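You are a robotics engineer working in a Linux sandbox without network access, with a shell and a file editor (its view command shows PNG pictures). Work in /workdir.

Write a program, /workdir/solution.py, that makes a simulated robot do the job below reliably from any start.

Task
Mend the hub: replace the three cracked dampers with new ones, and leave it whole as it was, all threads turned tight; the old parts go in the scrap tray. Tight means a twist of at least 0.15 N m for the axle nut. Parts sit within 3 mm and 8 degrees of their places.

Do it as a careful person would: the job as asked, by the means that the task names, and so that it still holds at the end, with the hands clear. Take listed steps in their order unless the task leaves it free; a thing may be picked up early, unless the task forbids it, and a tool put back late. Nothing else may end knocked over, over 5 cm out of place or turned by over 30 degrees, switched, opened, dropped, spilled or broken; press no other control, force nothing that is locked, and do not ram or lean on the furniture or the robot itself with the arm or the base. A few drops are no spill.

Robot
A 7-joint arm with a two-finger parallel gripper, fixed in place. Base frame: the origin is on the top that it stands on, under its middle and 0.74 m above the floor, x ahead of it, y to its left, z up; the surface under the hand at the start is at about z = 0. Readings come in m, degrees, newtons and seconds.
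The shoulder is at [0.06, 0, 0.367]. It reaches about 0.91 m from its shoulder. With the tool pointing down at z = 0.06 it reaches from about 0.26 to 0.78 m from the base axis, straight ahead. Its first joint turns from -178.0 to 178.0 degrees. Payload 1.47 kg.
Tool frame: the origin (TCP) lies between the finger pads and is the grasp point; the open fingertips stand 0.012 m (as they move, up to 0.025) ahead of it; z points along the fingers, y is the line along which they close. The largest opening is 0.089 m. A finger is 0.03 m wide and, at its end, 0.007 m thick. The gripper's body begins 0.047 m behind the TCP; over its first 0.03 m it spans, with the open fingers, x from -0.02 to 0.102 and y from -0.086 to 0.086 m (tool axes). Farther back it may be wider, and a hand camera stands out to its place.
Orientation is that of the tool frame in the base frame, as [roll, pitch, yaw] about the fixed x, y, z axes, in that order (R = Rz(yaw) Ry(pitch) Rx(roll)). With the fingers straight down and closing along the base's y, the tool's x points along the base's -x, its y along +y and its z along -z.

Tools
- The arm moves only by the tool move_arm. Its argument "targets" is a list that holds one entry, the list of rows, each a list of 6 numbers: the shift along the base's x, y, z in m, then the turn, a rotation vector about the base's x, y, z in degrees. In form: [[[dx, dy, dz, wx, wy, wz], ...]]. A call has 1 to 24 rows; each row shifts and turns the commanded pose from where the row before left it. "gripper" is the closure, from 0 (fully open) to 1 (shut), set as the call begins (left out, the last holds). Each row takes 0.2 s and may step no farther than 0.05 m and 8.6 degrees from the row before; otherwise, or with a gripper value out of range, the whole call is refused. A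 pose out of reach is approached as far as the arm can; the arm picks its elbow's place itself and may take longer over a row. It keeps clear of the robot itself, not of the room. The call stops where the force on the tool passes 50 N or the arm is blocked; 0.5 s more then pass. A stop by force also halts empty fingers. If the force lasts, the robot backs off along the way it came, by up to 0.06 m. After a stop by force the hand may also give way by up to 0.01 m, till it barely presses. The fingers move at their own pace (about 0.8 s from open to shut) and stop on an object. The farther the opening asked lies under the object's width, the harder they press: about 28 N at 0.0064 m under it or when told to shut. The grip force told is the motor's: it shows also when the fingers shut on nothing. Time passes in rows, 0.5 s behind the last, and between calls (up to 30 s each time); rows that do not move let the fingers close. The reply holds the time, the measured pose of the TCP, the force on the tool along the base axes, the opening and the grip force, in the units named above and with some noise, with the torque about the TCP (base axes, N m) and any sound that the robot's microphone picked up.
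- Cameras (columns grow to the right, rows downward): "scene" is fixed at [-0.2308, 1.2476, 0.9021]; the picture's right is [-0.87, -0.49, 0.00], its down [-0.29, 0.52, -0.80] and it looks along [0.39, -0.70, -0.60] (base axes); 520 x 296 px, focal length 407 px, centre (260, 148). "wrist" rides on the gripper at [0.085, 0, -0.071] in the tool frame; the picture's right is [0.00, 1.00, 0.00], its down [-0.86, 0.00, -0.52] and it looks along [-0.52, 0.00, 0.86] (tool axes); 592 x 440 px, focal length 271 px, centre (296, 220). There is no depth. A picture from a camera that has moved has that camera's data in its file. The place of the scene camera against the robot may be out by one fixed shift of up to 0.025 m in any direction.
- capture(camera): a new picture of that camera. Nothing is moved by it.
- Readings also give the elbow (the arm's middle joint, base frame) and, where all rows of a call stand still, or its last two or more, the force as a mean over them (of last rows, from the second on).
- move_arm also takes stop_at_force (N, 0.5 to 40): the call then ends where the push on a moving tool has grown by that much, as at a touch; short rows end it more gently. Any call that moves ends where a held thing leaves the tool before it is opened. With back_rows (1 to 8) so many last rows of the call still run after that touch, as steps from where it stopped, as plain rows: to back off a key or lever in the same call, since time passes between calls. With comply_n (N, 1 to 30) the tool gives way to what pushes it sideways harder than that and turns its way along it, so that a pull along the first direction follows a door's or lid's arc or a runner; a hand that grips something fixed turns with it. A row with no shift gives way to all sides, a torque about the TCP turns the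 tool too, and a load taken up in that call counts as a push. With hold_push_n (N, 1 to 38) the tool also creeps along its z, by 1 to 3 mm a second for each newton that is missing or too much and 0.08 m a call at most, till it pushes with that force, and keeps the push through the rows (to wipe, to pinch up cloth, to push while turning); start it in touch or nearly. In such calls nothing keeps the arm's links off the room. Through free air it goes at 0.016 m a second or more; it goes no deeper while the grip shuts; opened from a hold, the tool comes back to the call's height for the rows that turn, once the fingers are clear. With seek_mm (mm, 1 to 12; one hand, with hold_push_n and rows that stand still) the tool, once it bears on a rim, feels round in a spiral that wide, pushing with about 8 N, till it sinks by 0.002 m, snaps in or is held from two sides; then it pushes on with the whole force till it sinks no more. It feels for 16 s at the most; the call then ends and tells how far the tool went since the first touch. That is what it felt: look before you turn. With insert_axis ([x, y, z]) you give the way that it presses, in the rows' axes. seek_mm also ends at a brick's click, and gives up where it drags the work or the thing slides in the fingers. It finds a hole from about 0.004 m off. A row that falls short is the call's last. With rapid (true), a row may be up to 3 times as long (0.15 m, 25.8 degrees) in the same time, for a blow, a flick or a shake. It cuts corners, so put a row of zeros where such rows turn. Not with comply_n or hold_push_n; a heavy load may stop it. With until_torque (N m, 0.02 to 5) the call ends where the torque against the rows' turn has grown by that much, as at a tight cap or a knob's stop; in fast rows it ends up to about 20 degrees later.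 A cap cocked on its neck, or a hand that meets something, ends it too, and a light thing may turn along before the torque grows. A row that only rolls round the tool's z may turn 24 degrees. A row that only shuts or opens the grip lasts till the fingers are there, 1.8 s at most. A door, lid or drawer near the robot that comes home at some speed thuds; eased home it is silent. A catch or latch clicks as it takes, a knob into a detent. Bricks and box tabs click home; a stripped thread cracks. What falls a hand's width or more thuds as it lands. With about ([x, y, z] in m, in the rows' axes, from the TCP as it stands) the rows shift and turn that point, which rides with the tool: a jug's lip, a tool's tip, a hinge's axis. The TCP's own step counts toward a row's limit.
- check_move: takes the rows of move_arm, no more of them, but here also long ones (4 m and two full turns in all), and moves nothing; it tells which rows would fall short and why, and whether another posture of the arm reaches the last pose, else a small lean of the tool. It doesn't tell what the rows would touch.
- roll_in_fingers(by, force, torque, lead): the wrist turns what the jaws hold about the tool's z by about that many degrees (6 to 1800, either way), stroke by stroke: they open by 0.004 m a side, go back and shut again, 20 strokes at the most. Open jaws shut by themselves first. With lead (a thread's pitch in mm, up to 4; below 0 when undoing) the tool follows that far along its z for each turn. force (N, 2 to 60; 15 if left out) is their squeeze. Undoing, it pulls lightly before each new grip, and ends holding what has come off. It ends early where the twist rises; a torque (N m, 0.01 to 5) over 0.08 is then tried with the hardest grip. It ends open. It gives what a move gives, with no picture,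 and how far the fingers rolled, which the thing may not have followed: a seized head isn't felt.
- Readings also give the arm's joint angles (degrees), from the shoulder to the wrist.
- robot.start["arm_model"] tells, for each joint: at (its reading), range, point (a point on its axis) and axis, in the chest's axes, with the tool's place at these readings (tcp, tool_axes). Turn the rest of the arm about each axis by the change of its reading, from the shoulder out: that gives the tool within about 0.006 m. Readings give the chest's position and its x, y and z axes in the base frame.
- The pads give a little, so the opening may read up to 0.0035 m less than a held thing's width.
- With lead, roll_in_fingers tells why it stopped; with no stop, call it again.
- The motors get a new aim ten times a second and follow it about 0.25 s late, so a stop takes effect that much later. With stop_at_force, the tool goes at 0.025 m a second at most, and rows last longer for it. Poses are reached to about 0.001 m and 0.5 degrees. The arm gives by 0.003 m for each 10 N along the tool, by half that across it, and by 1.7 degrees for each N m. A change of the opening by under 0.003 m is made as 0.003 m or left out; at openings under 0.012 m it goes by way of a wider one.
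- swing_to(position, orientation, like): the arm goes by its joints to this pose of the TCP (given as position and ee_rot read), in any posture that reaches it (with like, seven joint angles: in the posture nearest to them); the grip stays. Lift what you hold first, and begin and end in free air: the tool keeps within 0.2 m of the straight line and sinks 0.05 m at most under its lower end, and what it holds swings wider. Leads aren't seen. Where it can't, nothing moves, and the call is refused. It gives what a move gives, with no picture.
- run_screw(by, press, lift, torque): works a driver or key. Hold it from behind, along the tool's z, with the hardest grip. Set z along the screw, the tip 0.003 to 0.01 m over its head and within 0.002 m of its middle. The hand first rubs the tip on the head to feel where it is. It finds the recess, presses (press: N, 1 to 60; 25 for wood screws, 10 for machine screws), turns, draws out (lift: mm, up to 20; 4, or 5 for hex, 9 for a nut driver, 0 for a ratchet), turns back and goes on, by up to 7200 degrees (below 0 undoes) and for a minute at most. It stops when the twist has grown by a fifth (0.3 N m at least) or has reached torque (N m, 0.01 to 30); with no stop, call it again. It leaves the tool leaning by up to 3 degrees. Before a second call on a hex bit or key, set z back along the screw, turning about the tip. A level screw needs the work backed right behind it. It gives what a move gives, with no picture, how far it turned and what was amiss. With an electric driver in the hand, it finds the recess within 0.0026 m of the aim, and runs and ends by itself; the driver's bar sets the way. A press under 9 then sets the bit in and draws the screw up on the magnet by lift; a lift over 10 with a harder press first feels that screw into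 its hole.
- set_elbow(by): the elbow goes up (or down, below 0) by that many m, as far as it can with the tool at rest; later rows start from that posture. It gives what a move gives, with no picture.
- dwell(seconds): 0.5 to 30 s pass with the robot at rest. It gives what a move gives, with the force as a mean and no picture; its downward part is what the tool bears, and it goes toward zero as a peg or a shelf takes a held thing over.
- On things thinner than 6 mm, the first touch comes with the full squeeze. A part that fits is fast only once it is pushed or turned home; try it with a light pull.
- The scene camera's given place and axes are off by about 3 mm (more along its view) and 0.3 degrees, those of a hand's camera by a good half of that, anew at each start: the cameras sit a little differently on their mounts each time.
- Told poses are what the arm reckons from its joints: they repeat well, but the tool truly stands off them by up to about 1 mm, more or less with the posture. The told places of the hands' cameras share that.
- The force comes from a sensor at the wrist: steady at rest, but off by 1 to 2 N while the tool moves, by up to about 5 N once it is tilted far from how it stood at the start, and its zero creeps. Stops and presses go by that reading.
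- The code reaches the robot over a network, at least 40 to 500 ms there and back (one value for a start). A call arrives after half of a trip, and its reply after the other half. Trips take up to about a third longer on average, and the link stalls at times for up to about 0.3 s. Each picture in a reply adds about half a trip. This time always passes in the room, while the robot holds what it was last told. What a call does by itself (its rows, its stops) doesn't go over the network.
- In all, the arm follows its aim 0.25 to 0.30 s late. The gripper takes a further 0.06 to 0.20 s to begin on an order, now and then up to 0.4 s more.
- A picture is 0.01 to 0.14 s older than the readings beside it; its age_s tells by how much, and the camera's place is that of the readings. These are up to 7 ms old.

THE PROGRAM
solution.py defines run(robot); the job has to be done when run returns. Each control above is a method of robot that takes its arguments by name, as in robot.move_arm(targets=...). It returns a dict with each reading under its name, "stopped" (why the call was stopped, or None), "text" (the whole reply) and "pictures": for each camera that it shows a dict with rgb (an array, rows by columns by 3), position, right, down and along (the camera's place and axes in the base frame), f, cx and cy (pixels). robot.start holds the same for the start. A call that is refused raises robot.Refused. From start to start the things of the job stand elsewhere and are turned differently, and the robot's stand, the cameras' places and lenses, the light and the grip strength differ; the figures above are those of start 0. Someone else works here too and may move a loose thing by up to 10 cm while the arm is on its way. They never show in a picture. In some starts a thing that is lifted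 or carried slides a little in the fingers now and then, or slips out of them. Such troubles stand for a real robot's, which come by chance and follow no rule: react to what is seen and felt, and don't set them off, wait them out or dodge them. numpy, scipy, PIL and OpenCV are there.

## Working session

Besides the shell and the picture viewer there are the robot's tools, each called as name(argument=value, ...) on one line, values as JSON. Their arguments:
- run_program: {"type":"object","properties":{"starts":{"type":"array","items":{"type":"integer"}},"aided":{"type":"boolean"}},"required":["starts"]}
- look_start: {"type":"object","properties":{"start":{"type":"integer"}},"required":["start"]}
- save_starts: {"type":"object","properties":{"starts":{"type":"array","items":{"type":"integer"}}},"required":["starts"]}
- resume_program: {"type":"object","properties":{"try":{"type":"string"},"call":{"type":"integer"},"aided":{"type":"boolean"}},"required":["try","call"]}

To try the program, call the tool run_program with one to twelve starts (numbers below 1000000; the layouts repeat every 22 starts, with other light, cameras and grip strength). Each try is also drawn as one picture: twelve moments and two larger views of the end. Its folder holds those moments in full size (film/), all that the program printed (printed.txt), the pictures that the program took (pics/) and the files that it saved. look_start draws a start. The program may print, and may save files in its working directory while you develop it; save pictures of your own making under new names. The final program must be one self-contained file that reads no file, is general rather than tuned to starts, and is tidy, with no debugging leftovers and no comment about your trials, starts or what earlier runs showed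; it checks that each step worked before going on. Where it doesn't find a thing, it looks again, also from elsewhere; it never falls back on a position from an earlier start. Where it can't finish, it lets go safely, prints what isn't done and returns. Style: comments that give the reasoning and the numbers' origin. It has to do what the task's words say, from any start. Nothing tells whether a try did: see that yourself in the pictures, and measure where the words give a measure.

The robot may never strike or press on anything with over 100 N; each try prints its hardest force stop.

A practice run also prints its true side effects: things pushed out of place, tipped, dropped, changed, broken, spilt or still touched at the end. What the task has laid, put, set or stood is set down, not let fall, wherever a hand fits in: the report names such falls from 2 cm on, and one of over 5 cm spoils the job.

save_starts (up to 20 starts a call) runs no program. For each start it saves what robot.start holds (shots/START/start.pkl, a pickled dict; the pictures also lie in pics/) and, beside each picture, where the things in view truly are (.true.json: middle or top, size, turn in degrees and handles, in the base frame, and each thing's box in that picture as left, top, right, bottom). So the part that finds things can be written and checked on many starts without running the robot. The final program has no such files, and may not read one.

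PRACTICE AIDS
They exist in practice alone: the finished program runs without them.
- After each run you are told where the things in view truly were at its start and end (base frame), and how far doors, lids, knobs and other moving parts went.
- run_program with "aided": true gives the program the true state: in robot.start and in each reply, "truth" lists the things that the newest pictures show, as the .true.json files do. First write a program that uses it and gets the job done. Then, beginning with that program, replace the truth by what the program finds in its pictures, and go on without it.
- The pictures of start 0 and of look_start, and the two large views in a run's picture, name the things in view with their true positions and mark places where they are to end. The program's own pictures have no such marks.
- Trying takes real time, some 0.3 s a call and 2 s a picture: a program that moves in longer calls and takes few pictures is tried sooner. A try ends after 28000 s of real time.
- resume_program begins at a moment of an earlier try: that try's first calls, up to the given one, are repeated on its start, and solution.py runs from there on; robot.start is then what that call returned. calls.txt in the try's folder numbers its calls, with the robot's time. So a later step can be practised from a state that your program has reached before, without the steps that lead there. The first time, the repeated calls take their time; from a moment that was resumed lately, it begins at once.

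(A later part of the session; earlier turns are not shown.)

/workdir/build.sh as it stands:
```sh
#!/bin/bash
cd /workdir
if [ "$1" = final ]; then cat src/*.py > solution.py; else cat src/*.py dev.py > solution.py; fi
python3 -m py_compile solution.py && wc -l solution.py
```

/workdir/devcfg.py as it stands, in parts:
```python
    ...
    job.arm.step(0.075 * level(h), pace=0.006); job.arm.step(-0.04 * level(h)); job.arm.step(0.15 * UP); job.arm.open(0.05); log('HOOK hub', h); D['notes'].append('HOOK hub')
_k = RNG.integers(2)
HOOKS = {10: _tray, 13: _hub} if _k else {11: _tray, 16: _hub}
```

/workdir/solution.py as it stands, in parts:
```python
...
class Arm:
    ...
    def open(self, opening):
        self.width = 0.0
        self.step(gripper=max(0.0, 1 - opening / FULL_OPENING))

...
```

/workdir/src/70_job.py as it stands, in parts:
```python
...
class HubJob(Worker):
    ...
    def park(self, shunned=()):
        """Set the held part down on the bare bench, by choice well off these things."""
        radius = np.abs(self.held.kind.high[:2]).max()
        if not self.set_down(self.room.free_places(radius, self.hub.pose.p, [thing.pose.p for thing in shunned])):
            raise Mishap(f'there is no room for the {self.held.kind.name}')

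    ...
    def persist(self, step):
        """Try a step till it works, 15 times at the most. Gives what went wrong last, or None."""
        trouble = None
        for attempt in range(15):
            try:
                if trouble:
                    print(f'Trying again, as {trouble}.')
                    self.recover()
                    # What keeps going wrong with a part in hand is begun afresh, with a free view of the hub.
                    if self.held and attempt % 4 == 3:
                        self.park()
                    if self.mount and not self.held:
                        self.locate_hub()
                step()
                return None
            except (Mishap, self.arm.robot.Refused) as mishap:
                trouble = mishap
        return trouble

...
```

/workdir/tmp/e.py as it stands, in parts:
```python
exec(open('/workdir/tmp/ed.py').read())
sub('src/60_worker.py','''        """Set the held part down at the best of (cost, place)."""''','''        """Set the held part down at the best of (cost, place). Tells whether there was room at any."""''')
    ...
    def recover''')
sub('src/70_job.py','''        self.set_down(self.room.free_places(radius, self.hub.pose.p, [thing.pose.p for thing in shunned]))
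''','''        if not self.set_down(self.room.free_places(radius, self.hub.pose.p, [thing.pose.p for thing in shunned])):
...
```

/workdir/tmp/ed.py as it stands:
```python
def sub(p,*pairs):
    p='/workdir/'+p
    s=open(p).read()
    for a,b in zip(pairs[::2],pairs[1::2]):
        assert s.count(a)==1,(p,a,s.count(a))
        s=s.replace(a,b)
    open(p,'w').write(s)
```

run_program(starts=[4403,4407,4409,4412], aided=true)

```text
start 4403: the program crashed; ended at 0 s after 0 calls; force stops 0; side effects: none; picture: runs/062_start4403/film.png
truly, at the start (base frame, m): rear hub middle [0.209, -0.49, 0.066], turned 140.0 degrees; rear sprocket middle [0.209, -0.49, 0.077], turned -130.0 degrees; spacer collar middle [0.209, -0.49, 0.106], turned 140.0 degrees; new damper middle [0.358, -0.522, 0.021], turned -101.0 degrees; new damper middle [0.414, -0.622, 0.021], turned 140.0 degrees; new damper middle [0.317, -0.653, 0.021], turned 54.0 degrees; axle nut middle [0.209, -0.49, 0.12], turned 140.0 degrees; hub scrap top [0.081, -0.301, 0.004], turned 142.0 degrees; leaflet middle [-0.037, -0.587, 0.133], turned 130.0 degrees; scrap tray middle [0.081, -0.301, 0.018], turned 142.0 degrees
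truly, at the end (base frame, m): rear hub middle [0.209, -0.49, 0.066], turned 140.0 degrees; rear sprocket middle [0.209, -0.49, 0.077], turned -130.0 degrees; spacer collar middle [0.209, -0.49, 0.106], turned 140.0 degrees; new damper middle [0.358, -0.522, 0.021], turned -101.0 degrees; new damper middle [0.414, -0.622, 0.021], turned 140.0 degrees; new damper middle [0.317, -0.653, 0.021], turned 54.0 degrees; axle nut middle [0.209, -0.49, 0.12], turned 140.0 degrees; hub scrap top [0.081, -0.301, 0.004], turned 142.0 degrees; leaflet middle [-0.037, -0.587, 0.133], turned 130.0 degrees; scrap tray middle [0.081, -0.301, 0.018], turned 142.0 degrees
Traceback (most recent call last):
  File "solution.py", line 2021, in <module>
    exec(open('/workdir/devcfg.py').read()) if os.path.exists('/workdir/devcfg.py') else None
    ~~~~^^^^^^^^^^^^^^^^^^^^^^^^^^^^^^^^^^^
  File "<string>", line 21, in <module>
NameError: name 'RNG' is not defined

start 4407: the program crashed; ended at 0 s after 0 calls; force stops 0; side effects: none; picture: runs/062_start4407/film.png
truly, at the start (base frame, m): rear hub middle [0.396, -0.342, 0.066], turned 174.0 degrees; rear sprocket middle [0.396, -0.342, 0.077], turned -96.0 degrees; spacer collar middle [0.396, -0.342, 0.106], turned 174.0 degrees; new damper middle [0.516, -0.232, 0.021], turned -51.0 degrees; new damper middle [0.599, -0.321, 0.021], turned -19.0 degrees; new damper middle [0.699, -0.322, 0.021], turned 103.0 degrees; axle nut middle [0.396, -0.342, 0.12], turned 174.0 degrees; hub scrap top [0.165, -0.292, 0.004], turned -173.0 degrees; scrap tray middle [0.165, -0.292, 0.018], turned -173.0 degrees
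truly, at the end (base frame, m): rear hub middle [0.396, -0.342, 0.066], turned 174.0 degrees; rear sprocket middle [0.396, -0.342, 0.077], turned -96.0 degrees; spacer collar middle [0.396, -0.342, 0.106], turned 174.0 degrees; new damper middle [0.516, -0.232, 0.021], turned -51.0 degrees; new damper middle [0.599, -0.321, 0.021], turned -19.0 degrees; new damper middle [0.699, -0.322, 0.021], turned 103.0 degrees; axle nut middle [0.396, -0.342, 0.12], turned 174.0 degrees; hub scrap top [0.165, -0.292, 0.004], turned -173.0 degrees; scrap tray middle [0.165, -0.292, 0.018], turned -173.0 degrees
Traceback (most recent call last):
  File "solution.py", line 2021, in <module>
    exec(open('/workdir/devcfg.py').read()) if os.path.exists('/workdir/devcfg.py') else None
    ~~~~^^^^^^^^^^^^^^^^^^^^^^^^^^^^^^^^^^^
  File "<string>", line 21, in <module>
NameError: name 'RNG' is not defined

start 4409: the program crashed; ended at 0 s after 0 calls; force stops 0; side effects: none; picture: runs/062_start4409/film.png
truly, at the start (base frame, m): rear hub middle [0.252, -0.525, 0.066], turned -110.0 degrees; rear sprocket middle [0.252, -0.525, 0.077], turned -20.0 degrees; spacer collar middle [0.252, -0.525, 0.106], turned -110.0 degrees; new damper middle [0.312, -0.219, 0.021], turned -68.0 degrees; new damper middle [0.272, -0.281, 0.021], turned 85.0 degrees; new damper middle [0.197, -0.38, 0.021], turned -46.0 degrees; axle nut middle [0.252, -0.525, 0.12], turned -110.0 degrees; hub scrap top [0.278, -0.733, 0.004], turned -87.0 degrees; parts board middle [0.285, -0.278, 0.005], turned -94.0 degrees
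truly, at the end (base frame, m): rear hub middle [0.252, -0.525, 0.066], turned -110.0 degrees; rear sprocket middle [0.252, -0.525, 0.077], turned -20.0 degrees; spacer collar middle [0.252, -0.525, 0.106], turned -110.0 degrees; new damper middle [0.312, -0.219, 0.021], turned -68.0 degrees; new damper middle [0.272, -0.281, 0.021], turned 85.0 degrees; new damper middle [0.197, -0.38, 0.021], turned -46.0 degrees; axle nut middle [0.252, -0.525, 0.12], turned -110.0 degrees; hub scrap top [0.278, -0.733, 0.004], turned -87.0 degrees; parts board middle [0.285, -0.278, 0.005], turned -94.0 degrees
Traceback (most recent call last):
  File "solution.py", line 2021, in <module>
    exec(open('/workdir/devcfg.py').read()) if os.path.exists('/workdir/devcfg.py') else None
    ~~~~^^^^^^^^^^^^^^^^^^^^^^^^^^^^^^^^^^^
  File "<string>", line 21, in <module>
NameError: name 'RNG' is not defined

start 4412: the program crashed; ended at 0 s after 0 calls; force stops 0; side effects: none; picture: runs/062_start4412/film.png
truly, at the start (base frame, m): rear hub middle [0.29, 0.358, 0.066], turned -102.0 degrees; rear sprocket middle [0.29, 0.358, 0.077], turned -12.0 degrees; spacer collar middle [0.29, 0.358, 0.106], turned -102.0 degrees; new damper middle [0.288, 0.697, 0.021], turned -41.0 degrees; new damper middle [0.319, 0.615, 0.021], turned -15.0 degrees; new damper middle [0.405, 0.557, 0.021], turned 57.0 degrees; axle nut middle [0.29, 0.358, 0.12], turned -102.0 degrees; hub scrap top [0.287, 0.155, 0.004], turned -87.0 degrees; scrap tray middle [0.287, 0.155, 0.018], turned -87.0 degrees; parts board middle [0.3, 0.61, 0.005], turned -89.0 degrees; leaflet middle [0.567, 0.363, 0.133], turned -93.0 degrees
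truly, at the end (base frame, m): rear hub middle [0.29, 0.358, 0.066], turned -102.0 degrees; rear sprocket middle [0.29, 0.358, 0.077], turned -12.0 degrees; spacer collar middle [0.29, 0.358, 0.106], turned -102.0 degrees; new damper middle [0.288, 0.697, 0.021], turned -41.0 degrees; new damper middle [0.319, 0.615, 0.021], turned -15.0 degrees; new damper middle [0.405, 0.557, 0.021], turned 57.0 degrees; axle nut middle [0.29, 0.358, 0.12], turned -102.0 degrees; hub scrap top [0.287, 0.155, 0.004], turned -87.0 degrees; scrap tray middle [0.287, 0.155, 0.018], turned -87.0 degrees; parts board middle [0.3, 0.61, 0.005], turned -89.0 degrees; leaflet middle [0.567, 0.363, 0.133], turned -93.0 degrees
Traceback (most recent call last):
  File "solution.py", line 2021, in <module>
    exec(open('/workdir/devcfg.py').read()) if os.path.exists('/workdir/devcfg.py') else None
    ~~~~^^^^^^^^^^^^^^^^^^^^^^^^^^^^^^^^^^^
  File "<string>", line 21, in <module>
NameError: name 'RNG' is not defined
```

```bash
cd /workdir && sed -i 's/_k = RNG.integers(2)/_k = np.random.default_rng().integers(2)/' devcfg.py && ./build.sh && (cd tmp && timeout 60 python3 -c "import runpy; print(runpy.run_path('/workdir/solution.py')['HOOKS'].keys())")
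```

```text
2176 solution.py
dict_keys([11, 16])
```

run_program(starts=[4403,4407,4420,4412], aided=true)

```text
start 4403: the program ran to its end; ended at 800 s after 442 calls; force stops 0; side effects: hub scrap was pushed out of place; picture: runs/063_start4403/film.png
truly, at the start (base frame, m): rear hub middle [0.209, -0.49, 0.066], turned 140.0 degrees; rear sprocket middle [0.209, -0.49, 0.077], turned -130.0 degrees; spacer collar middle [0.209, -0.49, 0.106], turned 140.0 degrees; new damper middle [0.358, -0.522, 0.021], turned -101.0 degrees; new damper middle [0.414, -0.622, 0.021], turned 140.0 degrees; new damper middle [0.317, -0.653, 0.021], turned 54.0 degrees; axle nut middle [0.209, -0.49, 0.12], turned 140.0 degrees; hub scrap top [0.081, -0.301, 0.004], turned 142.0 degrees; leaflet middle [-0.037, -0.587, 0.133], turned 130.0 degrees; scrap tray middle [0.081, -0.301, 0.018], turned 142.0 degrees
truly, at the end (base frame, m): rear hub middle [0.195, -0.442, 0.066], turned 150.0 degrees; rear sprocket middle [0.195, -0.443, 0.077], turned -119.0 degrees; spacer collar middle [0.195, -0.443, 0.106], turned 135.0 degrees; axle nut middle [0.195, -0.442, 0.12], turned 21.0 degrees; cracked damper middle [-0.051, -0.287, 0.016], turned -111.0 degrees; cracked damper middle [0.059, -0.313, 0.016], turned -47.0 degrees; cracked damper middle [-0.028, -0.257, 0.016], turned 71.0 degrees; hub scrap top [0.009, -0.278, 0.004], turned 144.0 degrees; scrap tray middle [0.009, -0.278, 0.018], turned 144.0 degrees; leaflet middle [-0.037, -0.587, 0.133], turned 130.0 degrees
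Trying again, as the part slipped.
Trying again, as the part slipped.
MENDED
HOOK tray; HOOK hub; 431s #237 seat: the part slipped; 434s #239 set_down: the part slipped

start 4407: the program ran to its end; ended at 1114 s after 538 calls; force stops 0; side effects: hub scrap was pushed out of place; picture: runs/063_start4407/film.png
truly, at the start (base frame, m): rear hub middle [0.396, -0.342, 0.066], turned 174.0 degrees; rear sprocket middle [0.396, -0.342, 0.077], turned -96.0 degrees; spacer collar middle [0.396, -0.342, 0.106], turned 174.0 degrees; new damper middle [0.516, -0.232, 0.021], turned -51.0 degrees; new damper middle [0.599, -0.321, 0.021], turned -19.0 degrees; new damper middle [0.699, -0.322, 0.021], turned 103.0 degrees; axle nut middle [0.396, -0.342, 0.12], turned 174.0 degrees; hub scrap top [0.165, -0.292, 0.004], turned -173.0 degrees; scrap tray middle [0.165, -0.292, 0.018], turned -173.0 degrees
truly, at the end (base frame, m): rear hub middle [0.36, -0.329, 0.066], turned 177.0 degrees; rear sprocket middle [0.361, -0.329, 0.077], turned -93.0 degrees; axle nut middle [0.36, -0.329, 0.12], turned 48.0 degrees; cracked damper middle [0.058, -0.355, 0.016], turned -91.0 degrees; cracked damper middle [0.052, -0.315, 0.016], turned -76.0 degrees; cracked damper middle [0.141, -0.299, 0.016], turned 105.0 degrees; hub scrap top [0.095, -0.306, 0.004], turned -170.0 degrees; scrap tray middle [0.095, -0.306, 0.018], turned -170.0 degrees
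Trying again, as the part slipped.
MENDED
HOOK tray; HOOK hub; 536s #240 seat: the part slipped; #295 REF; #300 NOWAY; #300 REF

start 4420: the program ran to its end; ended at 796 s after 440 calls; force stops 3, the hardest at 62 N; side effects: hub scrap was pushed out of place; picture: runs/063_start4420/film.png
truly, at the start (base frame, m): rear hub middle [0.435, 0.19, 0.066], turned -121.0 degrees; rear sprocket middle [0.435, 0.19, 0.077], turned -31.0 degrees; spacer collar middle [0.435, 0.19, 0.106], turned -121.0 degrees; new damper middle [0.572, 0.321, 0.021], turned 127.0 degrees; new damper middle [0.576, 0.222, 0.021], turned 62.0 degrees; new damper middle [0.714, 0.33, 0.021], turned 157.0 degrees; axle nut middle [0.435, 0.19, 0.12], turned -121.0 degrees; hub scrap top [0.325, -0.005, 0.004], turned -125.0 degrees; leaflet middle [0.601, -0.084, 0.133], turned -132.0 degrees; scrap tray middle [0.325, -0.005, 0.018], turned -125.0 degrees
truly, at the end (base frame, m): rear hub middle [0.418, 0.155, 0.066], turned -121.0 degrees; rear sprocket middle [0.419, 0.155, 0.077], turned -31.0 degrees; spacer collar middle [0.418, 0.155, 0.106], turned -124.0 degrees; axle nut middle [0.418, 0.155, 0.12], turned 116.0 degrees; cracked damper middle [0.316, -0.084, 0.016], turned -93.0 degrees; cracked damper middle [0.329, -0.034, 0.016], turned 5.0 degrees; cracked damper middle [0.305, -0.132, 0.016], turned 152.0 degrees; hub scrap top [0.299, -0.071, 0.004], turned -128.0 degrees; scrap tray middle [0.299, -0.071, 0.018], turned -128.0 degrees; leaflet middle [0.601, -0.084, 0.133], turned -132.0 degrees
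Trying again, as the hand was held up on its way.
Trying again, as the hand was held up on its way.
Trying again, as the hand was held up on its way.
MENDED
HOOK tray; HOOK hub; 460s #255 seat: the hand was held up on its way

start 4412: the program ran to its end; ended at 940 s after 495 calls; force stops 0; side effects: hub scrap was pushed out of place; picture: runs/063_start4412/film.png
truly, at the start (base frame, m): rear hub middle [0.29, 0.358, 0.066], turned -102.0 degrees; rear sprocket middle [0.29, 0.358, 0.077], turned -12.0 degrees; spacer collar middle [0.29, 0.358, 0.106], turned -102.0 degrees; new damper middle [0.288, 0.697, 0.021], turned -41.0 degrees; new damper middle [0.319, 0.615, 0.021], turned -15.0 degrees; new damper middle [0.405, 0.557, 0.021], turned 57.0 degrees; axle nut middle [0.29, 0.358, 0.12], turned -102.0 degrees; hub scrap top [0.287, 0.155, 0.004], turned -87.0 degrees; scrap tray middle [0.287, 0.155, 0.018], turned -87.0 degrees; parts board middle [0.3, 0.61, 0.005], turned -89.0 degrees; leaflet middle [0.567, 0.363, 0.133], turned -93.0 degrees
truly, at the end (base frame, m): rear hub middle [0.264, 0.318, 0.066], turned -101.0 degrees; rear sprocket middle [0.264, 0.317, 0.077], turned -12.0 degrees; spacer collar middle [0.264, 0.317, 0.106], turned -67.0 degrees; axle nut middle [0.264, 0.318, 0.12], turned 32.0 degrees; cracked damper middle [0.307, 0.04, 0.016], turned 28.0 degrees; cracked damper middle [0.299, 0.13, 0.016], turned 44.0 degrees; cracked damper middle [0.347, 0.042, 0.016], turned -172.0 degrees; hub scrap top [0.302, 0.083, 0.004], turned -85.0 degrees; scrap tray middle [0.302, 0.083, 0.018], turned -85.0 degrees; leaflet middle [0.567, 0.363, 0.133], turned -93.0 degrees
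Trying again, as the spacer does not sit as it should.
MENDED
HOOK tray; HOOK hub; 575s #320 fit_part: the spacer does not sit as it should; 624s #342 pinch: the jaws missed the spacer
```

```bash
cd /workdir && : > devcfg.py && cat > tmp/e1.py <<'E'
exec(open('/workdir/tmp/ed.py').read())
sub('src/70_job.py', '''                    # What keeps going wrong with a part in hand is begun afresh, with a free view of the hub.
                    if self.held and attempt % 4 == 3:
                        self.park()
''', '''                    # An empty hand has a free view of the hub. Every other try does without, in case parking is what fails.
                    if self.held and attempt % 2:
                        self.park([self.hub])
''')
E
python3 tmp/e1.py; ./build.sh final; tail -48 solution.py; cp solution.py tmp/final_064.py; rm -rf tmp/src_064; cp -r src tmp/src_064
```

```text
2012 solution.py
            if part.known:
                part.pose, rating = best_fit(part.kind.shape, [part.pose], [view], 0.008, FLAT)
                part.known = rating > part.kind.sure
        for part in self.cracked:
            if not self.in_tray(part):
                self.scrap(part)

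    # -- The whole

    def persist(self, step):
        """Try a step till it works, 15 times at the most. Gives what went wrong last, or None."""
        trouble = None
        for attempt in range(15):
            try:
                if trouble:
                    print(f'Trying again, as {trouble}.')
                    self.recover()
                    # An empty hand has a free view of the hub. Every other try does without, in case parking is what fails.
                    if self.held and attempt % 2:
                        self.park([self.hub])
                    if self.mount and not self.held:
                        self.locate_hub()
                step()
                return None
            except (Mishap, self.arm.robot.Refused) as mishap:
                trouble = mishap
        return trouble

    def stand_back(self):
        """Set down what is still held, and lift the hand clear."""
        if self.persist(lambda: self.held and self.park()) and self.held:
            self.arm.step(-self.held_bottom() * UP, pace=0.004, stop_at_force=TOUCH)
            self.let_go()
        self.arm.step(max(0.25 - self.arm.aim.p[2], 0) * UP)


def run(robot):
    job = HubJob(robot)
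    steps = job.steps()
    for i, (_, step) in enumerate(steps):
        trouble = job.persist(step)
        if trouble:
            print(f'Stopped, as {trouble}. Not done:', '; '.join(name for name, _ in steps[i:]))
            job.persist(job.recover)
            break
    else:
        print('The hub is mended.')
    job.persist(job.stand_back)
```

run_program(starts=[8011,8014,8015,8017,8019,8020,8021,8022,8024,8028,8010,8026])

```text
start 8011: the program ran to its end; ended at 786 s after 392 calls; force stops 0; side effects: none; picture: runs/064_start8011/film.png
truly, at the start (base frame, m): rear hub middle [0.209, -0.49, 0.066], turned 140.0 degrees; rear sprocket middle [0.209, -0.49, 0.077], turned -130.0 degrees; spacer collar middle [0.209, -0.49, 0.106], turned 140.0 degrees; new damper middle [0.358, -0.522, 0.021], turned -101.0 degrees; new damper middle [0.414, -0.622, 0.021], turned 140.0 degrees; new damper middle [0.317, -0.653, 0.021], turned 54.0 degrees; axle nut middle [0.209, -0.49, 0.12], turned 140.0 degrees; hub scrap top [0.081, -0.301, 0.004], turned 142.0 degrees; scrap tray middle [0.081, -0.301, 0.018], turned 142.0 degrees
truly, at the end (base frame, m): rear hub middle [0.209, -0.49, 0.066], turned 140.0 degrees; rear sprocket middle [0.208, -0.489, 0.077], turned -130.0 degrees; spacer collar middle [0.209, -0.49, 0.106], turned 136.0 degrees; axle nut middle [0.209, -0.49, 0.12], turned 21.0 degrees; cracked damper middle [0.107, -0.297, 0.016], turned -82.0 degrees; cracked damper middle [0.129, -0.34, 0.016], turned -49.0 degrees; cracked damper middle [0.047, -0.274, 0.016], turned 87.0 degrees; hub scrap top [0.081, -0.301, 0.004], turned 142.0 degrees; scrap tray middle [0.081, -0.301, 0.018], turned 142.0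 degrees; leaflet middle [-0.037, -0.587, 0.133], turned 130.0 degrees
Trying again, as the part slipped.
The hub is mended.

start 8014: the program ran to its end; ended at 715 s after 378 calls; force stops 0; side effects: none; picture: runs/064_start8014/film.png
truly, at the start (base frame, m): rear hub middle [0.398, -0.376, 0.066], turned 180.0 degrees; rear sprocket middle [0.398, -0.376, 0.077], turned -90.0 degrees; spacer collar middle [0.398, -0.376, 0.106], turned 180.0 degrees; new damper middle [0.57, -0.248, 0.021], turned -18.0 degrees; new damper middle [0.641, -0.26, 0.021], turned 26.0 degrees; new damper middle [0.499, -0.287, 0.021], turned 2.0 degrees; axle nut middle [0.398, -0.376, 0.12], turned 180.0 degrees; hub scrap top [0.183, -0.265, 0.004], turned 176.0 degrees; leaflet middle [0.396, -0.572, 0.133], turned 179.0 degrees; scrap tray middle [0.183, -0.265, 0.018], turned 176.0 degrees
truly, at the end (base frame, m): rear hub middle [0.398, -0.376, 0.066], turned 180.0 degrees; rear sprocket middle [0.399, -0.376, 0.077], turned -90.0 degrees; axle nut middle [0.398, -0.376, 0.12], turned -13.0 degrees; cracked damper middle [0.137, -0.303, 0.016], turned -91.0 degrees; cracked damper middle [0.244, -0.27, 0.016], turned -10.0 degrees; cracked damper middle [0.139, -0.262, 0.016], turned 92.0 degrees; hub scrap top [0.183, -0.265, 0.004], turned 176.0 degrees; scrap tray middle [0.183, -0.265, 0.018], turned 176.0 degrees; leaflet middle [0.396, -0.572, 0.133], turned 179.0 degrees
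Trying again, as the part slipped.
The hub is mended.

start 8015: the program ran to its end; ended at 804 s after 374 calls; force stops 0; side effects: none; picture: runs/064_start8015/film.png
truly, at the start (base frame, m): rear hub middle [0.396, -0.342, 0.066], turned 174.0 degrees; rear sprocket middle [0.396, -0.342, 0.077], turned -96.0 degrees; spacer collar middle [0.396, -0.342, 0.106], turned 174.0 degrees; new damper middle [0.516, -0.232, 0.021], turned -51.0 degrees; new damper middle [0.599, -0.321, 0.021], turned -19.0 degrees; new damper middle [0.699, -0.322, 0.021], turned 103.0 degrees; axle nut middle [0.396, -0.342, 0.12], turned 174.0 degrees; hub scrap top [0.165, -0.292, 0.004], turned -173.0 degrees
truly, at the end (base frame, m): rear hub middle [0.396, -0.342, 0.066], turned 174.0 degrees; rear sprocket middle [0.396, -0.342, 0.077], turned -97.0 degrees; spacer collar middle [0.396, -0.342, 0.106], turned 178.0 degrees; axle nut middle [0.396, -0.342, 0.12], turned 49.0 degrees; cracked damper middle [0.125, -0.337, 0.016], turned -79.0 degrees; cracked damper middle [0.12, -0.299, 0.016], turned -78.0 degrees; cracked damper middle [0.226, -0.287, 0.016], turned 150.0 degrees; hub scrap top [0.165, -0.292, 0.004], turned -173.0 degrees; scrap tray middle [0.165, -0.292, 0.018], turned -173.0 degrees; leaflet middle [0.47, -0.567, 0.133], turned 176.0 degrees
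The hub is mended.

start 8017: the program ran to its end; ended at 5040 s after 2003 calls; force stops 0; side effects: hub collar on the floor; picture: runs/064_start8017/film.png
truly, at the start (base frame, m): rear hub middle [0.252, -0.525, 0.066], turned -110.0 degrees; rear sprocket middle [0.252, -0.525, 0.077], turned -20.0 degrees; spacer collar middle [0.252, -0.525, 0.106], turned -110.0 degrees; new damper middle [0.312, -0.219, 0.021], turned -68.0 degrees; new damper middle [0.272, -0.28, 0.021], turned 85.0 degrees; new damper middle [0.197, -0.38, 0.021], turned -46.0 degrees; axle nut middle [0.252, -0.525, 0.12], turned -110.0 degrees; hub scrap top [0.278, -0.733, 0.004], turned -87.0 degrees; parts board middle [0.285, -0.278, 0.005], turned -94.0 degrees; duster middle [0.259, -0.043, 0.019], its own corners [[0.184, 0.015, 0.029], [0.237, -0.038, 0.001], [0.217, -0.101, 0.001], [0.331, 0.031, 0.001]], 28% lying open
truly, at the end (base frame, m): rear hub middle [0.252, -0.525, 0.066], turned -110.0 degrees; rear sprocket middle [0.252, -0.526, 0.077], turned -20.0 degrees; new damper middle [0.245, -0.488, 0.058], turned 100.0 degrees; axle nut middle [0.115, -0.606, 0.007], turned -25.0 degrees; cracked damper middle [0.278, -0.675, 0.016], turned -72.0 degrees; cracked damper middle [0.279, -0.723, 0.016], turned 107.0 degrees; cracked damper middle [0.263, -0.803, 0.016], turned -76.0 degrees; hub scrap top [0.278, -0.734, 0.004], turned -87.0 degrees; duster middle [0.259, -0.043, 0.019], its own corners [[0.184, 0.015, 0.029], [0.237, -0.038, 0.001], [0.217, -0.101, 0.001], [0.331, 0.031, 0.001]], 28% lying open; parts board middle [0.285, -0.278, 0.005], turned -94.0 degrees
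Trying again, as the part slipped.
Trying again, as the spacer is not where it was.
Trying again, as the spacer is not where it was.
Trying again, as the spacer is not where it was.
Trying again, as the fingers cannot get at the spacer.
Trying again, as the fingers cannot get at the spacer.
Trying again, as the fingers cannot get at the spacer.
Trying again, as the fingers cannot get at the spacer.
Trying again, as the fingers cannot get at the spacer.
Trying again, as the fingers cannot get at the spacer.
Trying again, as the fingers cannot get at the spacer.
Trying again, as the fingers cannot get at the spacer.
Trying again, as the fingers cannot get at the spacer.
Trying again, as the fingers cannot get at the spacer.
Trying again, as the fingers cannot get at the spacer.
Trying again, as the fingers cannot get at the spacer.
Trying again, as the fingers cannot get at the spacer.
Trying again, as the fingers cannot get at the spacer.
Trying again, as the fingers cannot get at the spacer.
Trying again, as the fingers cannot get at the spacer.
Stopped, as the fingers cannot get at the spacer. Not done: put the spacer back; screw the axle nut on tight; check the tray

start 8019: the program ran to its end; ended at 747 s after 374 calls; force stops 0; side effects: none; picture: runs/064_start8019/film.png
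truly, at the start (base frame, m): rear hub middle [0.26, 0.339, 0.066], turned -95.0 degrees; rear sprocket middle [0.26, 0.339, 0.077], turned -5.0 degrees; new damper middle [0.243, 0.556, 0.021], turned 117.0 degrees; new damper middle [0.23, 0.627, 0.021], turned 53.0 degrees; new damper middle [0.296, 0.486, 0.021], turned -177.0 degrees; axle nut middle [0.26, 0.339, 0.12], turned -95.0 degrees; hub scrap top [0.209, 0.144, 0.004], turned -93.0 degrees; leaflet middle [0.513, 0.331, 0.133], turned -88.0 degrees; parts board middle [0.243, 0.566, 0.005], turned -83.0 degrees
truly, at the end (base frame, m): rear hub middle [0.26, 0.339, 0.066], turned -95.0 degrees; rear sprocket middle [0.26, 0.339, 0.077], turned -5.0 degrees; axle nut middle [0.26, 0.339, 0.12], turned 94.0 degrees; cracked damper middle [0.233, 0.205, 0.016], turned 79.0 degrees; cracked damper middle [0.228, 0.114, 0.016], turned 34.0 degrees; cracked damper middle [0.189, 0.175, 0.016], turned -172.0 degrees; hub scrap top [0.209, 0.144, 0.004], turned -93.0 degrees; scrap tray middle [0.209, 0.144, 0.018], turned -93.0 degrees; leaflet middle [0.513, 0.331, 0.133], turned -88.0 degrees
Trying again, as the part slipped.
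The hub is mended.

start 8020: the program ran to its end; ended at 774 s after 431 calls; force stops 0; side effects: none; picture: runs/064_start8020/film.png
truly, at the start (base frame, m): rear hub middle [0.289, 0.358, 0.066], turned -102.0 degrees; rear sprocket middle [0.289, 0.358, 0.077], turned -12.0 degrees; spacer collar middle [0.289, 0.358, 0.106], turned -102.0 degrees; new damper middle [0.288, 0.697, 0.021], turned -41.0 degrees; new damper middle [0.319, 0.615, 0.021], turned -15.0 degrees; new damper middle [0.405, 0.557, 0.021], turned 57.0 degrees; axle nut middle [0.289, 0.358, 0.12], turned -102.0 degrees; hub scrap top [0.287, 0.155, 0.004], turned -87.0 degrees
truly, at the end (base frame, m): rear hub middle [0.289, 0.358, 0.066], turned -102.0 degrees; rear sprocket middle [0.29, 0.359, 0.077], turned -12.0 degrees; spacer collar middle [0.29, 0.359, 0.106], turned -120.0 degrees; axle nut middle [0.289, 0.358, 0.12], turned 92.0 degrees; cracked damper middle [0.286, 0.201, 0.016], turned 41.0 degrees; cracked damper middle [0.311, 0.097, 0.016], turned 66.0 degrees; cracked damper middle [0.269, 0.169, 0.016], turned -141.0 degrees; hub scrap top [0.287, 0.155, 0.004], turned -87.0 degrees; scrap tray middle [0.287, 0.155, 0.018], turned -87.0 degrees; leaflet middle [0.567, 0.364, 0.133], turned -93.0 degrees
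Trying again, as the part slipped.
Trying again, as the part slipped.
The hub is mended.

start 8021: the program ran to its end; ended at 1103 s after 481 calls; force stops 0; side effects: none; picture: runs/064_start8021/film.png
truly, at the start (base frame, m): rear hub middle [0.136, 0.567, 0.066], turned -112.0 degrees; rear sprocket middle [0.136, 0.567, 0.077], turned -22.0 degrees; new damper middle [0.457, 0.469, 0.021], turned 92.0 degrees; new damper middle [0.387, 0.502, 0.021], turned 78.0 degrees; new damper middle [0.343, 0.594, 0.021], turned -89.0 degrees; axle nut middle [0.136, 0.567, 0.12], turned -112.0 degrees; hub scrap top [0.087, 0.286, 0.004], turned -159.0 degrees; leaflet middle [0.471, 0.236, 0.133], turned -131.0 degrees; parts board middle [0.443, 0.58, 0.005], turned -138.0 degrees; scrap tray middle [0.087, 0.286, 0.018], turned -159.0 degrees
truly, at the end (base frame, m): rear hub middle [0.136, 0.567, 0.066], turned -112.0 degrees; rear sprocket middle [0.137, 0.567, 0.077], turned -22.0 degrees; axle nut middle [0.136, 0.567, 0.12], turned 117.0 degrees; cracked damper middle [0.142, 0.308, 0.016], turned -120.0 degrees; cracked damper middle [0.044, 0.27, 0.016], turned 94.0 degrees; cracked damper middle [0.03, 0.309, 0.016], turned -80.0 degrees; hub scrap top [0.087, 0.286, 0.004], turned -159.0 degrees; scrap tray middle [0.087, 0.286, 0.018], turned -159.0 degrees; leaflet middle [0.471, 0.236, 0.133], turned -131.0 degrees
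Trying again, as the part slipped.
Trying again, as the fingers cannot get at the sprocket.
Trying again, as the fingers cannot get at the sprocket.
Trying again, as the fingers cannot get at the sprocket.
Trying again, as the fingers cannot get at the sprocket.
Trying again, as the fingers cannot get at the sprocket.
The hub is mended.

start 8022: the program ran to its end; ended at 753 s after 405 calls; force stops 0; side effects: none; picture: runs/064_start8022/film.png
truly, at the start (base frame, m): rear hub middle [0.239, 0.482, 0.066], turned -65.0 degrees; rear sprocket middle [0.239, 0.482, 0.077], turned 25.0 degrees; spacer collar middle [0.239, 0.482, 0.106], turned -65.0 degrees; new damper middle [0.298, 0.655, 0.021], turned -122.0 degrees; new damper middle [0.278, 0.727, 0.021], turned 132.0 degrees; new damper middle [0.397, 0.62, 0.02], turned 173.0 degrees; axle nut middle [0.239, 0.482, 0.12], turned -65.0 degrees; hub scrap top [0.273, 0.265, 0.004], turned -91.0 degrees
truly, at the end (base frame, m): rear hub middle [0.239, 0.481, 0.066], turned -65.0 degrees; rear sprocket middle [0.24, 0.482, 0.077], turned 25.0 degrees; spacer collar middle [0.239, 0.482, 0.106], turned -66.0 degrees; axle nut middle [0.239, 0.481, 0.12], turned 164.0 degrees; cracked damper middle [0.272, 0.207, 0.016], turned 59.0 degrees; cracked damper middle [0.274, 0.324, 0.016], turned 87.0 degrees; cracked damper middle [0.274, 0.28, 0.016], turned -127.0 degrees; hub scrap top [0.273, 0.265, 0.004], turned -91.0 degrees; scrap tray middle [0.273, 0.265, 0.018], turned -91.0 degrees; leaflet middle [0.572, 0.457, 0.133], turned -91.0 degrees
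Trying again, as the new damper is not where it was.
The hub is mended.

start 8024: the program ran to its end; ended at 734 s after 396 calls; force stops 0; side effects: none; picture: runs/064_start8024/film.png
truly, at the start (base frame, m): rear hub middle [0.072, 0.534, 0.066], turned 16.0 degrees; rear sprocket middle [0.072, 0.534, 0.077], turned 106.0 degrees; spacer collar middle [0.072, 0.534, 0.106], turned 16.0 degrees; new damper middle [-0.077, 0.307, 0.021], turned 91.0 degrees; new damper middle [-0.003, 0.353, 0.021], turned -82.0 degrees; new damper middle [-0.029, 0.433, 0.021], turned -132.0 degrees; axle nut middle [0.072, 0.534, 0.12], turned 16.0 degrees; hub scrap top [0.255, 0.653, 0.004], turned 39.0 degrees; scrap tray middle [0.255, 0.653, 0.018], turned 39.0 degrees
truly, at the end (base frame, m): rear hub middle [0.072, 0.534, 0.066], turned 16.0 degrees; rear sprocket middle [0.072, 0.534, 0.077], turned 106.0 degrees; spacer collar middle [0.072, 0.535, 0.106], turned 11.0 degrees; axle nut middle [0.072, 0.534, 0.12], turned -116.0 degrees; cracked damper middle [0.279, 0.675, 0.016], turned 72.0 degrees; cracked damper middle [0.243, 0.647, 0.016], turned -121.0 degrees; cracked damper middle [0.209, 0.619, 0.016], turned -133.0 degrees; hub scrap top [0.255, 0.653, 0.004], turned 39.0 degrees; scrap tray middle [0.255, 0.653, 0.018], turned 39.0 degrees; leaflet middle [-0.074, 0.701, 0.133], turned 43.0 degrees
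Trying again, as the new damper is not where it was.
The hub is mended.

start 8028: the program ran to its end; ended at 839 s after 448 calls; force stops 0; side effects: none; picture: runs/064_start8028/film.png
truly, at the start (base frame, m): rear hub middle [0.435, 0.19, 0.066], turned -121.0 degrees; rear sprocket middle [0.435, 0.19, 0.077], turned -31.0 degrees; spacer collar middle [0.435, 0.19, 0.106], turned -121.0 degrees; new damper middle [0.572, 0.321, 0.021], turned 127.0 degrees; new damper middle [0.576, 0.223, 0.021], turned 62.0 degrees; new damper middle [0.714, 0.33, 0.021], turned 157.0 degrees; axle nut middle [0.435, 0.19, 0.12], turned -121.0 degrees; hub scrap top [0.325, -0.005, 0.004], turned -125.0 degrees; parts board middle [0.629, 0.296, 0.005], turned -134.0 degrees; scrap tray middle [0.325, -0.005, 0.018], turned -125.0 degrees
truly, at the end (base frame, m): rear hub middle [0.435, 0.19, 0.066], turned -121.0 degrees; rear sprocket middle [0.436, 0.191, 0.077], turned -31.0 degrees; spacer collar middle [0.436, 0.19, 0.106], turned -129.0 degrees; axle nut middle [0.435, 0.19, 0.12], turned 122.0 degrees; cracked damper middle [0.334, 0.009, 0.016], turned 39.0 degrees; cracked damper middle [0.358, 0.046, 0.016], turned 39.0 degrees; cracked damper middle [0.332, -0.063, 0.016], turned 167.0 degrees; hub scrap top [0.325, -0.005, 0.004], turned -125.0 degrees; scrap tray middle [0.325, -0.005, 0.018], turned -125.0 degrees; leaflet middle [0.601, -0.083, 0.133], turned -132.0 degrees
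Trying again, as the part slipped.
Trying again, as the jaws missed the new damper.
Trying again, as the part slipped.
The hub is mended.

start 8010: the program ran to its end; ended at 761 s after 414 calls; force stops 0; side effects: none; picture: runs/064_start8010/film.png
truly, at the start (base frame, m): rear hub middle [0.508, 0.149, 0.066], turned -133.0 degrees; rear sprocket middle [0.508, 0.149, 0.077], turned -43.0 degrees; spacer collar middle [0.508, 0.149, 0.106], turned -133.0 degrees; new damper middle [0.651, 0.229, 0.021], turned -66.0 degrees; new damper middle [0.701, 0.184, 0.021], turned -57.0 degrees; new damper middle [0.844, 0.262, 0.014], turned -141.0 degrees; axle nut middle [0.508, 0.149, 0.12], turned -133.0 degrees; hub scrap top [0.361, 0.001, 0.004], turned -137.0 degrees; leaflet middle [0.704, -0.038, 0.133], turned -138.0 degrees; scrap tray middle [0.361, 0.001, 0.018], turned -137.0 degrees
truly, at the end (base frame, m): rear hub middle [0.508, 0.149, 0.066], turned -133.0 degrees; rear sprocket middle [0.508, 0.149, 0.077], turned -43.0 degrees; spacer collar middle [0.508, 0.149, 0.106], turned -129.0 degrees; axle nut middle [0.508, 0.149, 0.12], turned 53.0 degrees; cracked damper middle [0.372, 0.035, 0.016], turned 6.0 degrees; cracked damper middle [0.317, -0.039, 0.016], turned 6.0 degrees; cracked damper middle [0.407, 0.04, 0.016], turned -174.0 degrees; hub scrap top [0.361, 0.0, 0.004], turned -137.0 degrees; scrap tray middle [0.361, 0.0, 0.018], turned -137.0 degrees; leaflet middle [0.704, -0.038, 0.133], turned -138.0 degrees
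The hub is mended.

start 8026: the program ran to its end; ended at 809 s after 388 calls; force stops 0; side effects: none; picture: runs/064_start8026/film.png
truly, at the start (base frame, m): rear hub middle [0.462, 0.233, 0.066], turned -126.0 degrees; rear sprocket middle [0.462, 0.233, 0.077], turned -36.0 degrees; spacer collar middle [0.462, 0.233, 0.106], turned -126.0 degrees; new damper middle [0.772, 0.343, 0.019], turned 19.0 degrees; new damper middle [0.586, 0.409, 0.021], turned -68.0 degrees; new damper middle [0.596, 0.28, 0.021], turned 98.0 degrees; axle nut middle [0.462, 0.233, 0.12], turned -126.0 degrees; hub scrap top [0.322, 0.068, 0.004], turned -132.0 degrees; scrap tray middle [0.322, 0.068, 0.018], turned -132.0 degrees
truly, at the end (base frame, m): rear hub middle [0.462, 0.233, 0.066], turned -126.0 degrees; rear sprocket middle [0.462, 0.233, 0.077], turned -36.0 degrees; spacer collar middle [0.463, 0.233, 0.106], turned -122.0 degrees; axle nut middle [0.462, 0.233, 0.12], turned 65.0 degrees; cracked damper middle [0.324, 0.009, 0.016], turned -28.0 degrees; cracked damper middle [0.363, 0.114, 0.016], turned 36.0 degrees; cracked damper middle [0.329, 0.105, 0.016], turned -144.0 degrees; hub scrap top [0.322, 0.068, 0.004], turned -132.0 degrees; scrap tray middle [0.322, 0.068, 0.018], turned -132.0 degrees; leaflet middle [0.648, 0.038, 0.133], turned -136.0 degrees
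The hub is mended.
```

```bash
cd /workdir && cmp solution.py tmp/final_064.py && echo same && python3 -c "import ast;ast.parse(open('solution.py').read());print('parses')" && wc -l solution.py
```

```text
same
parses
2012 solution.py
```

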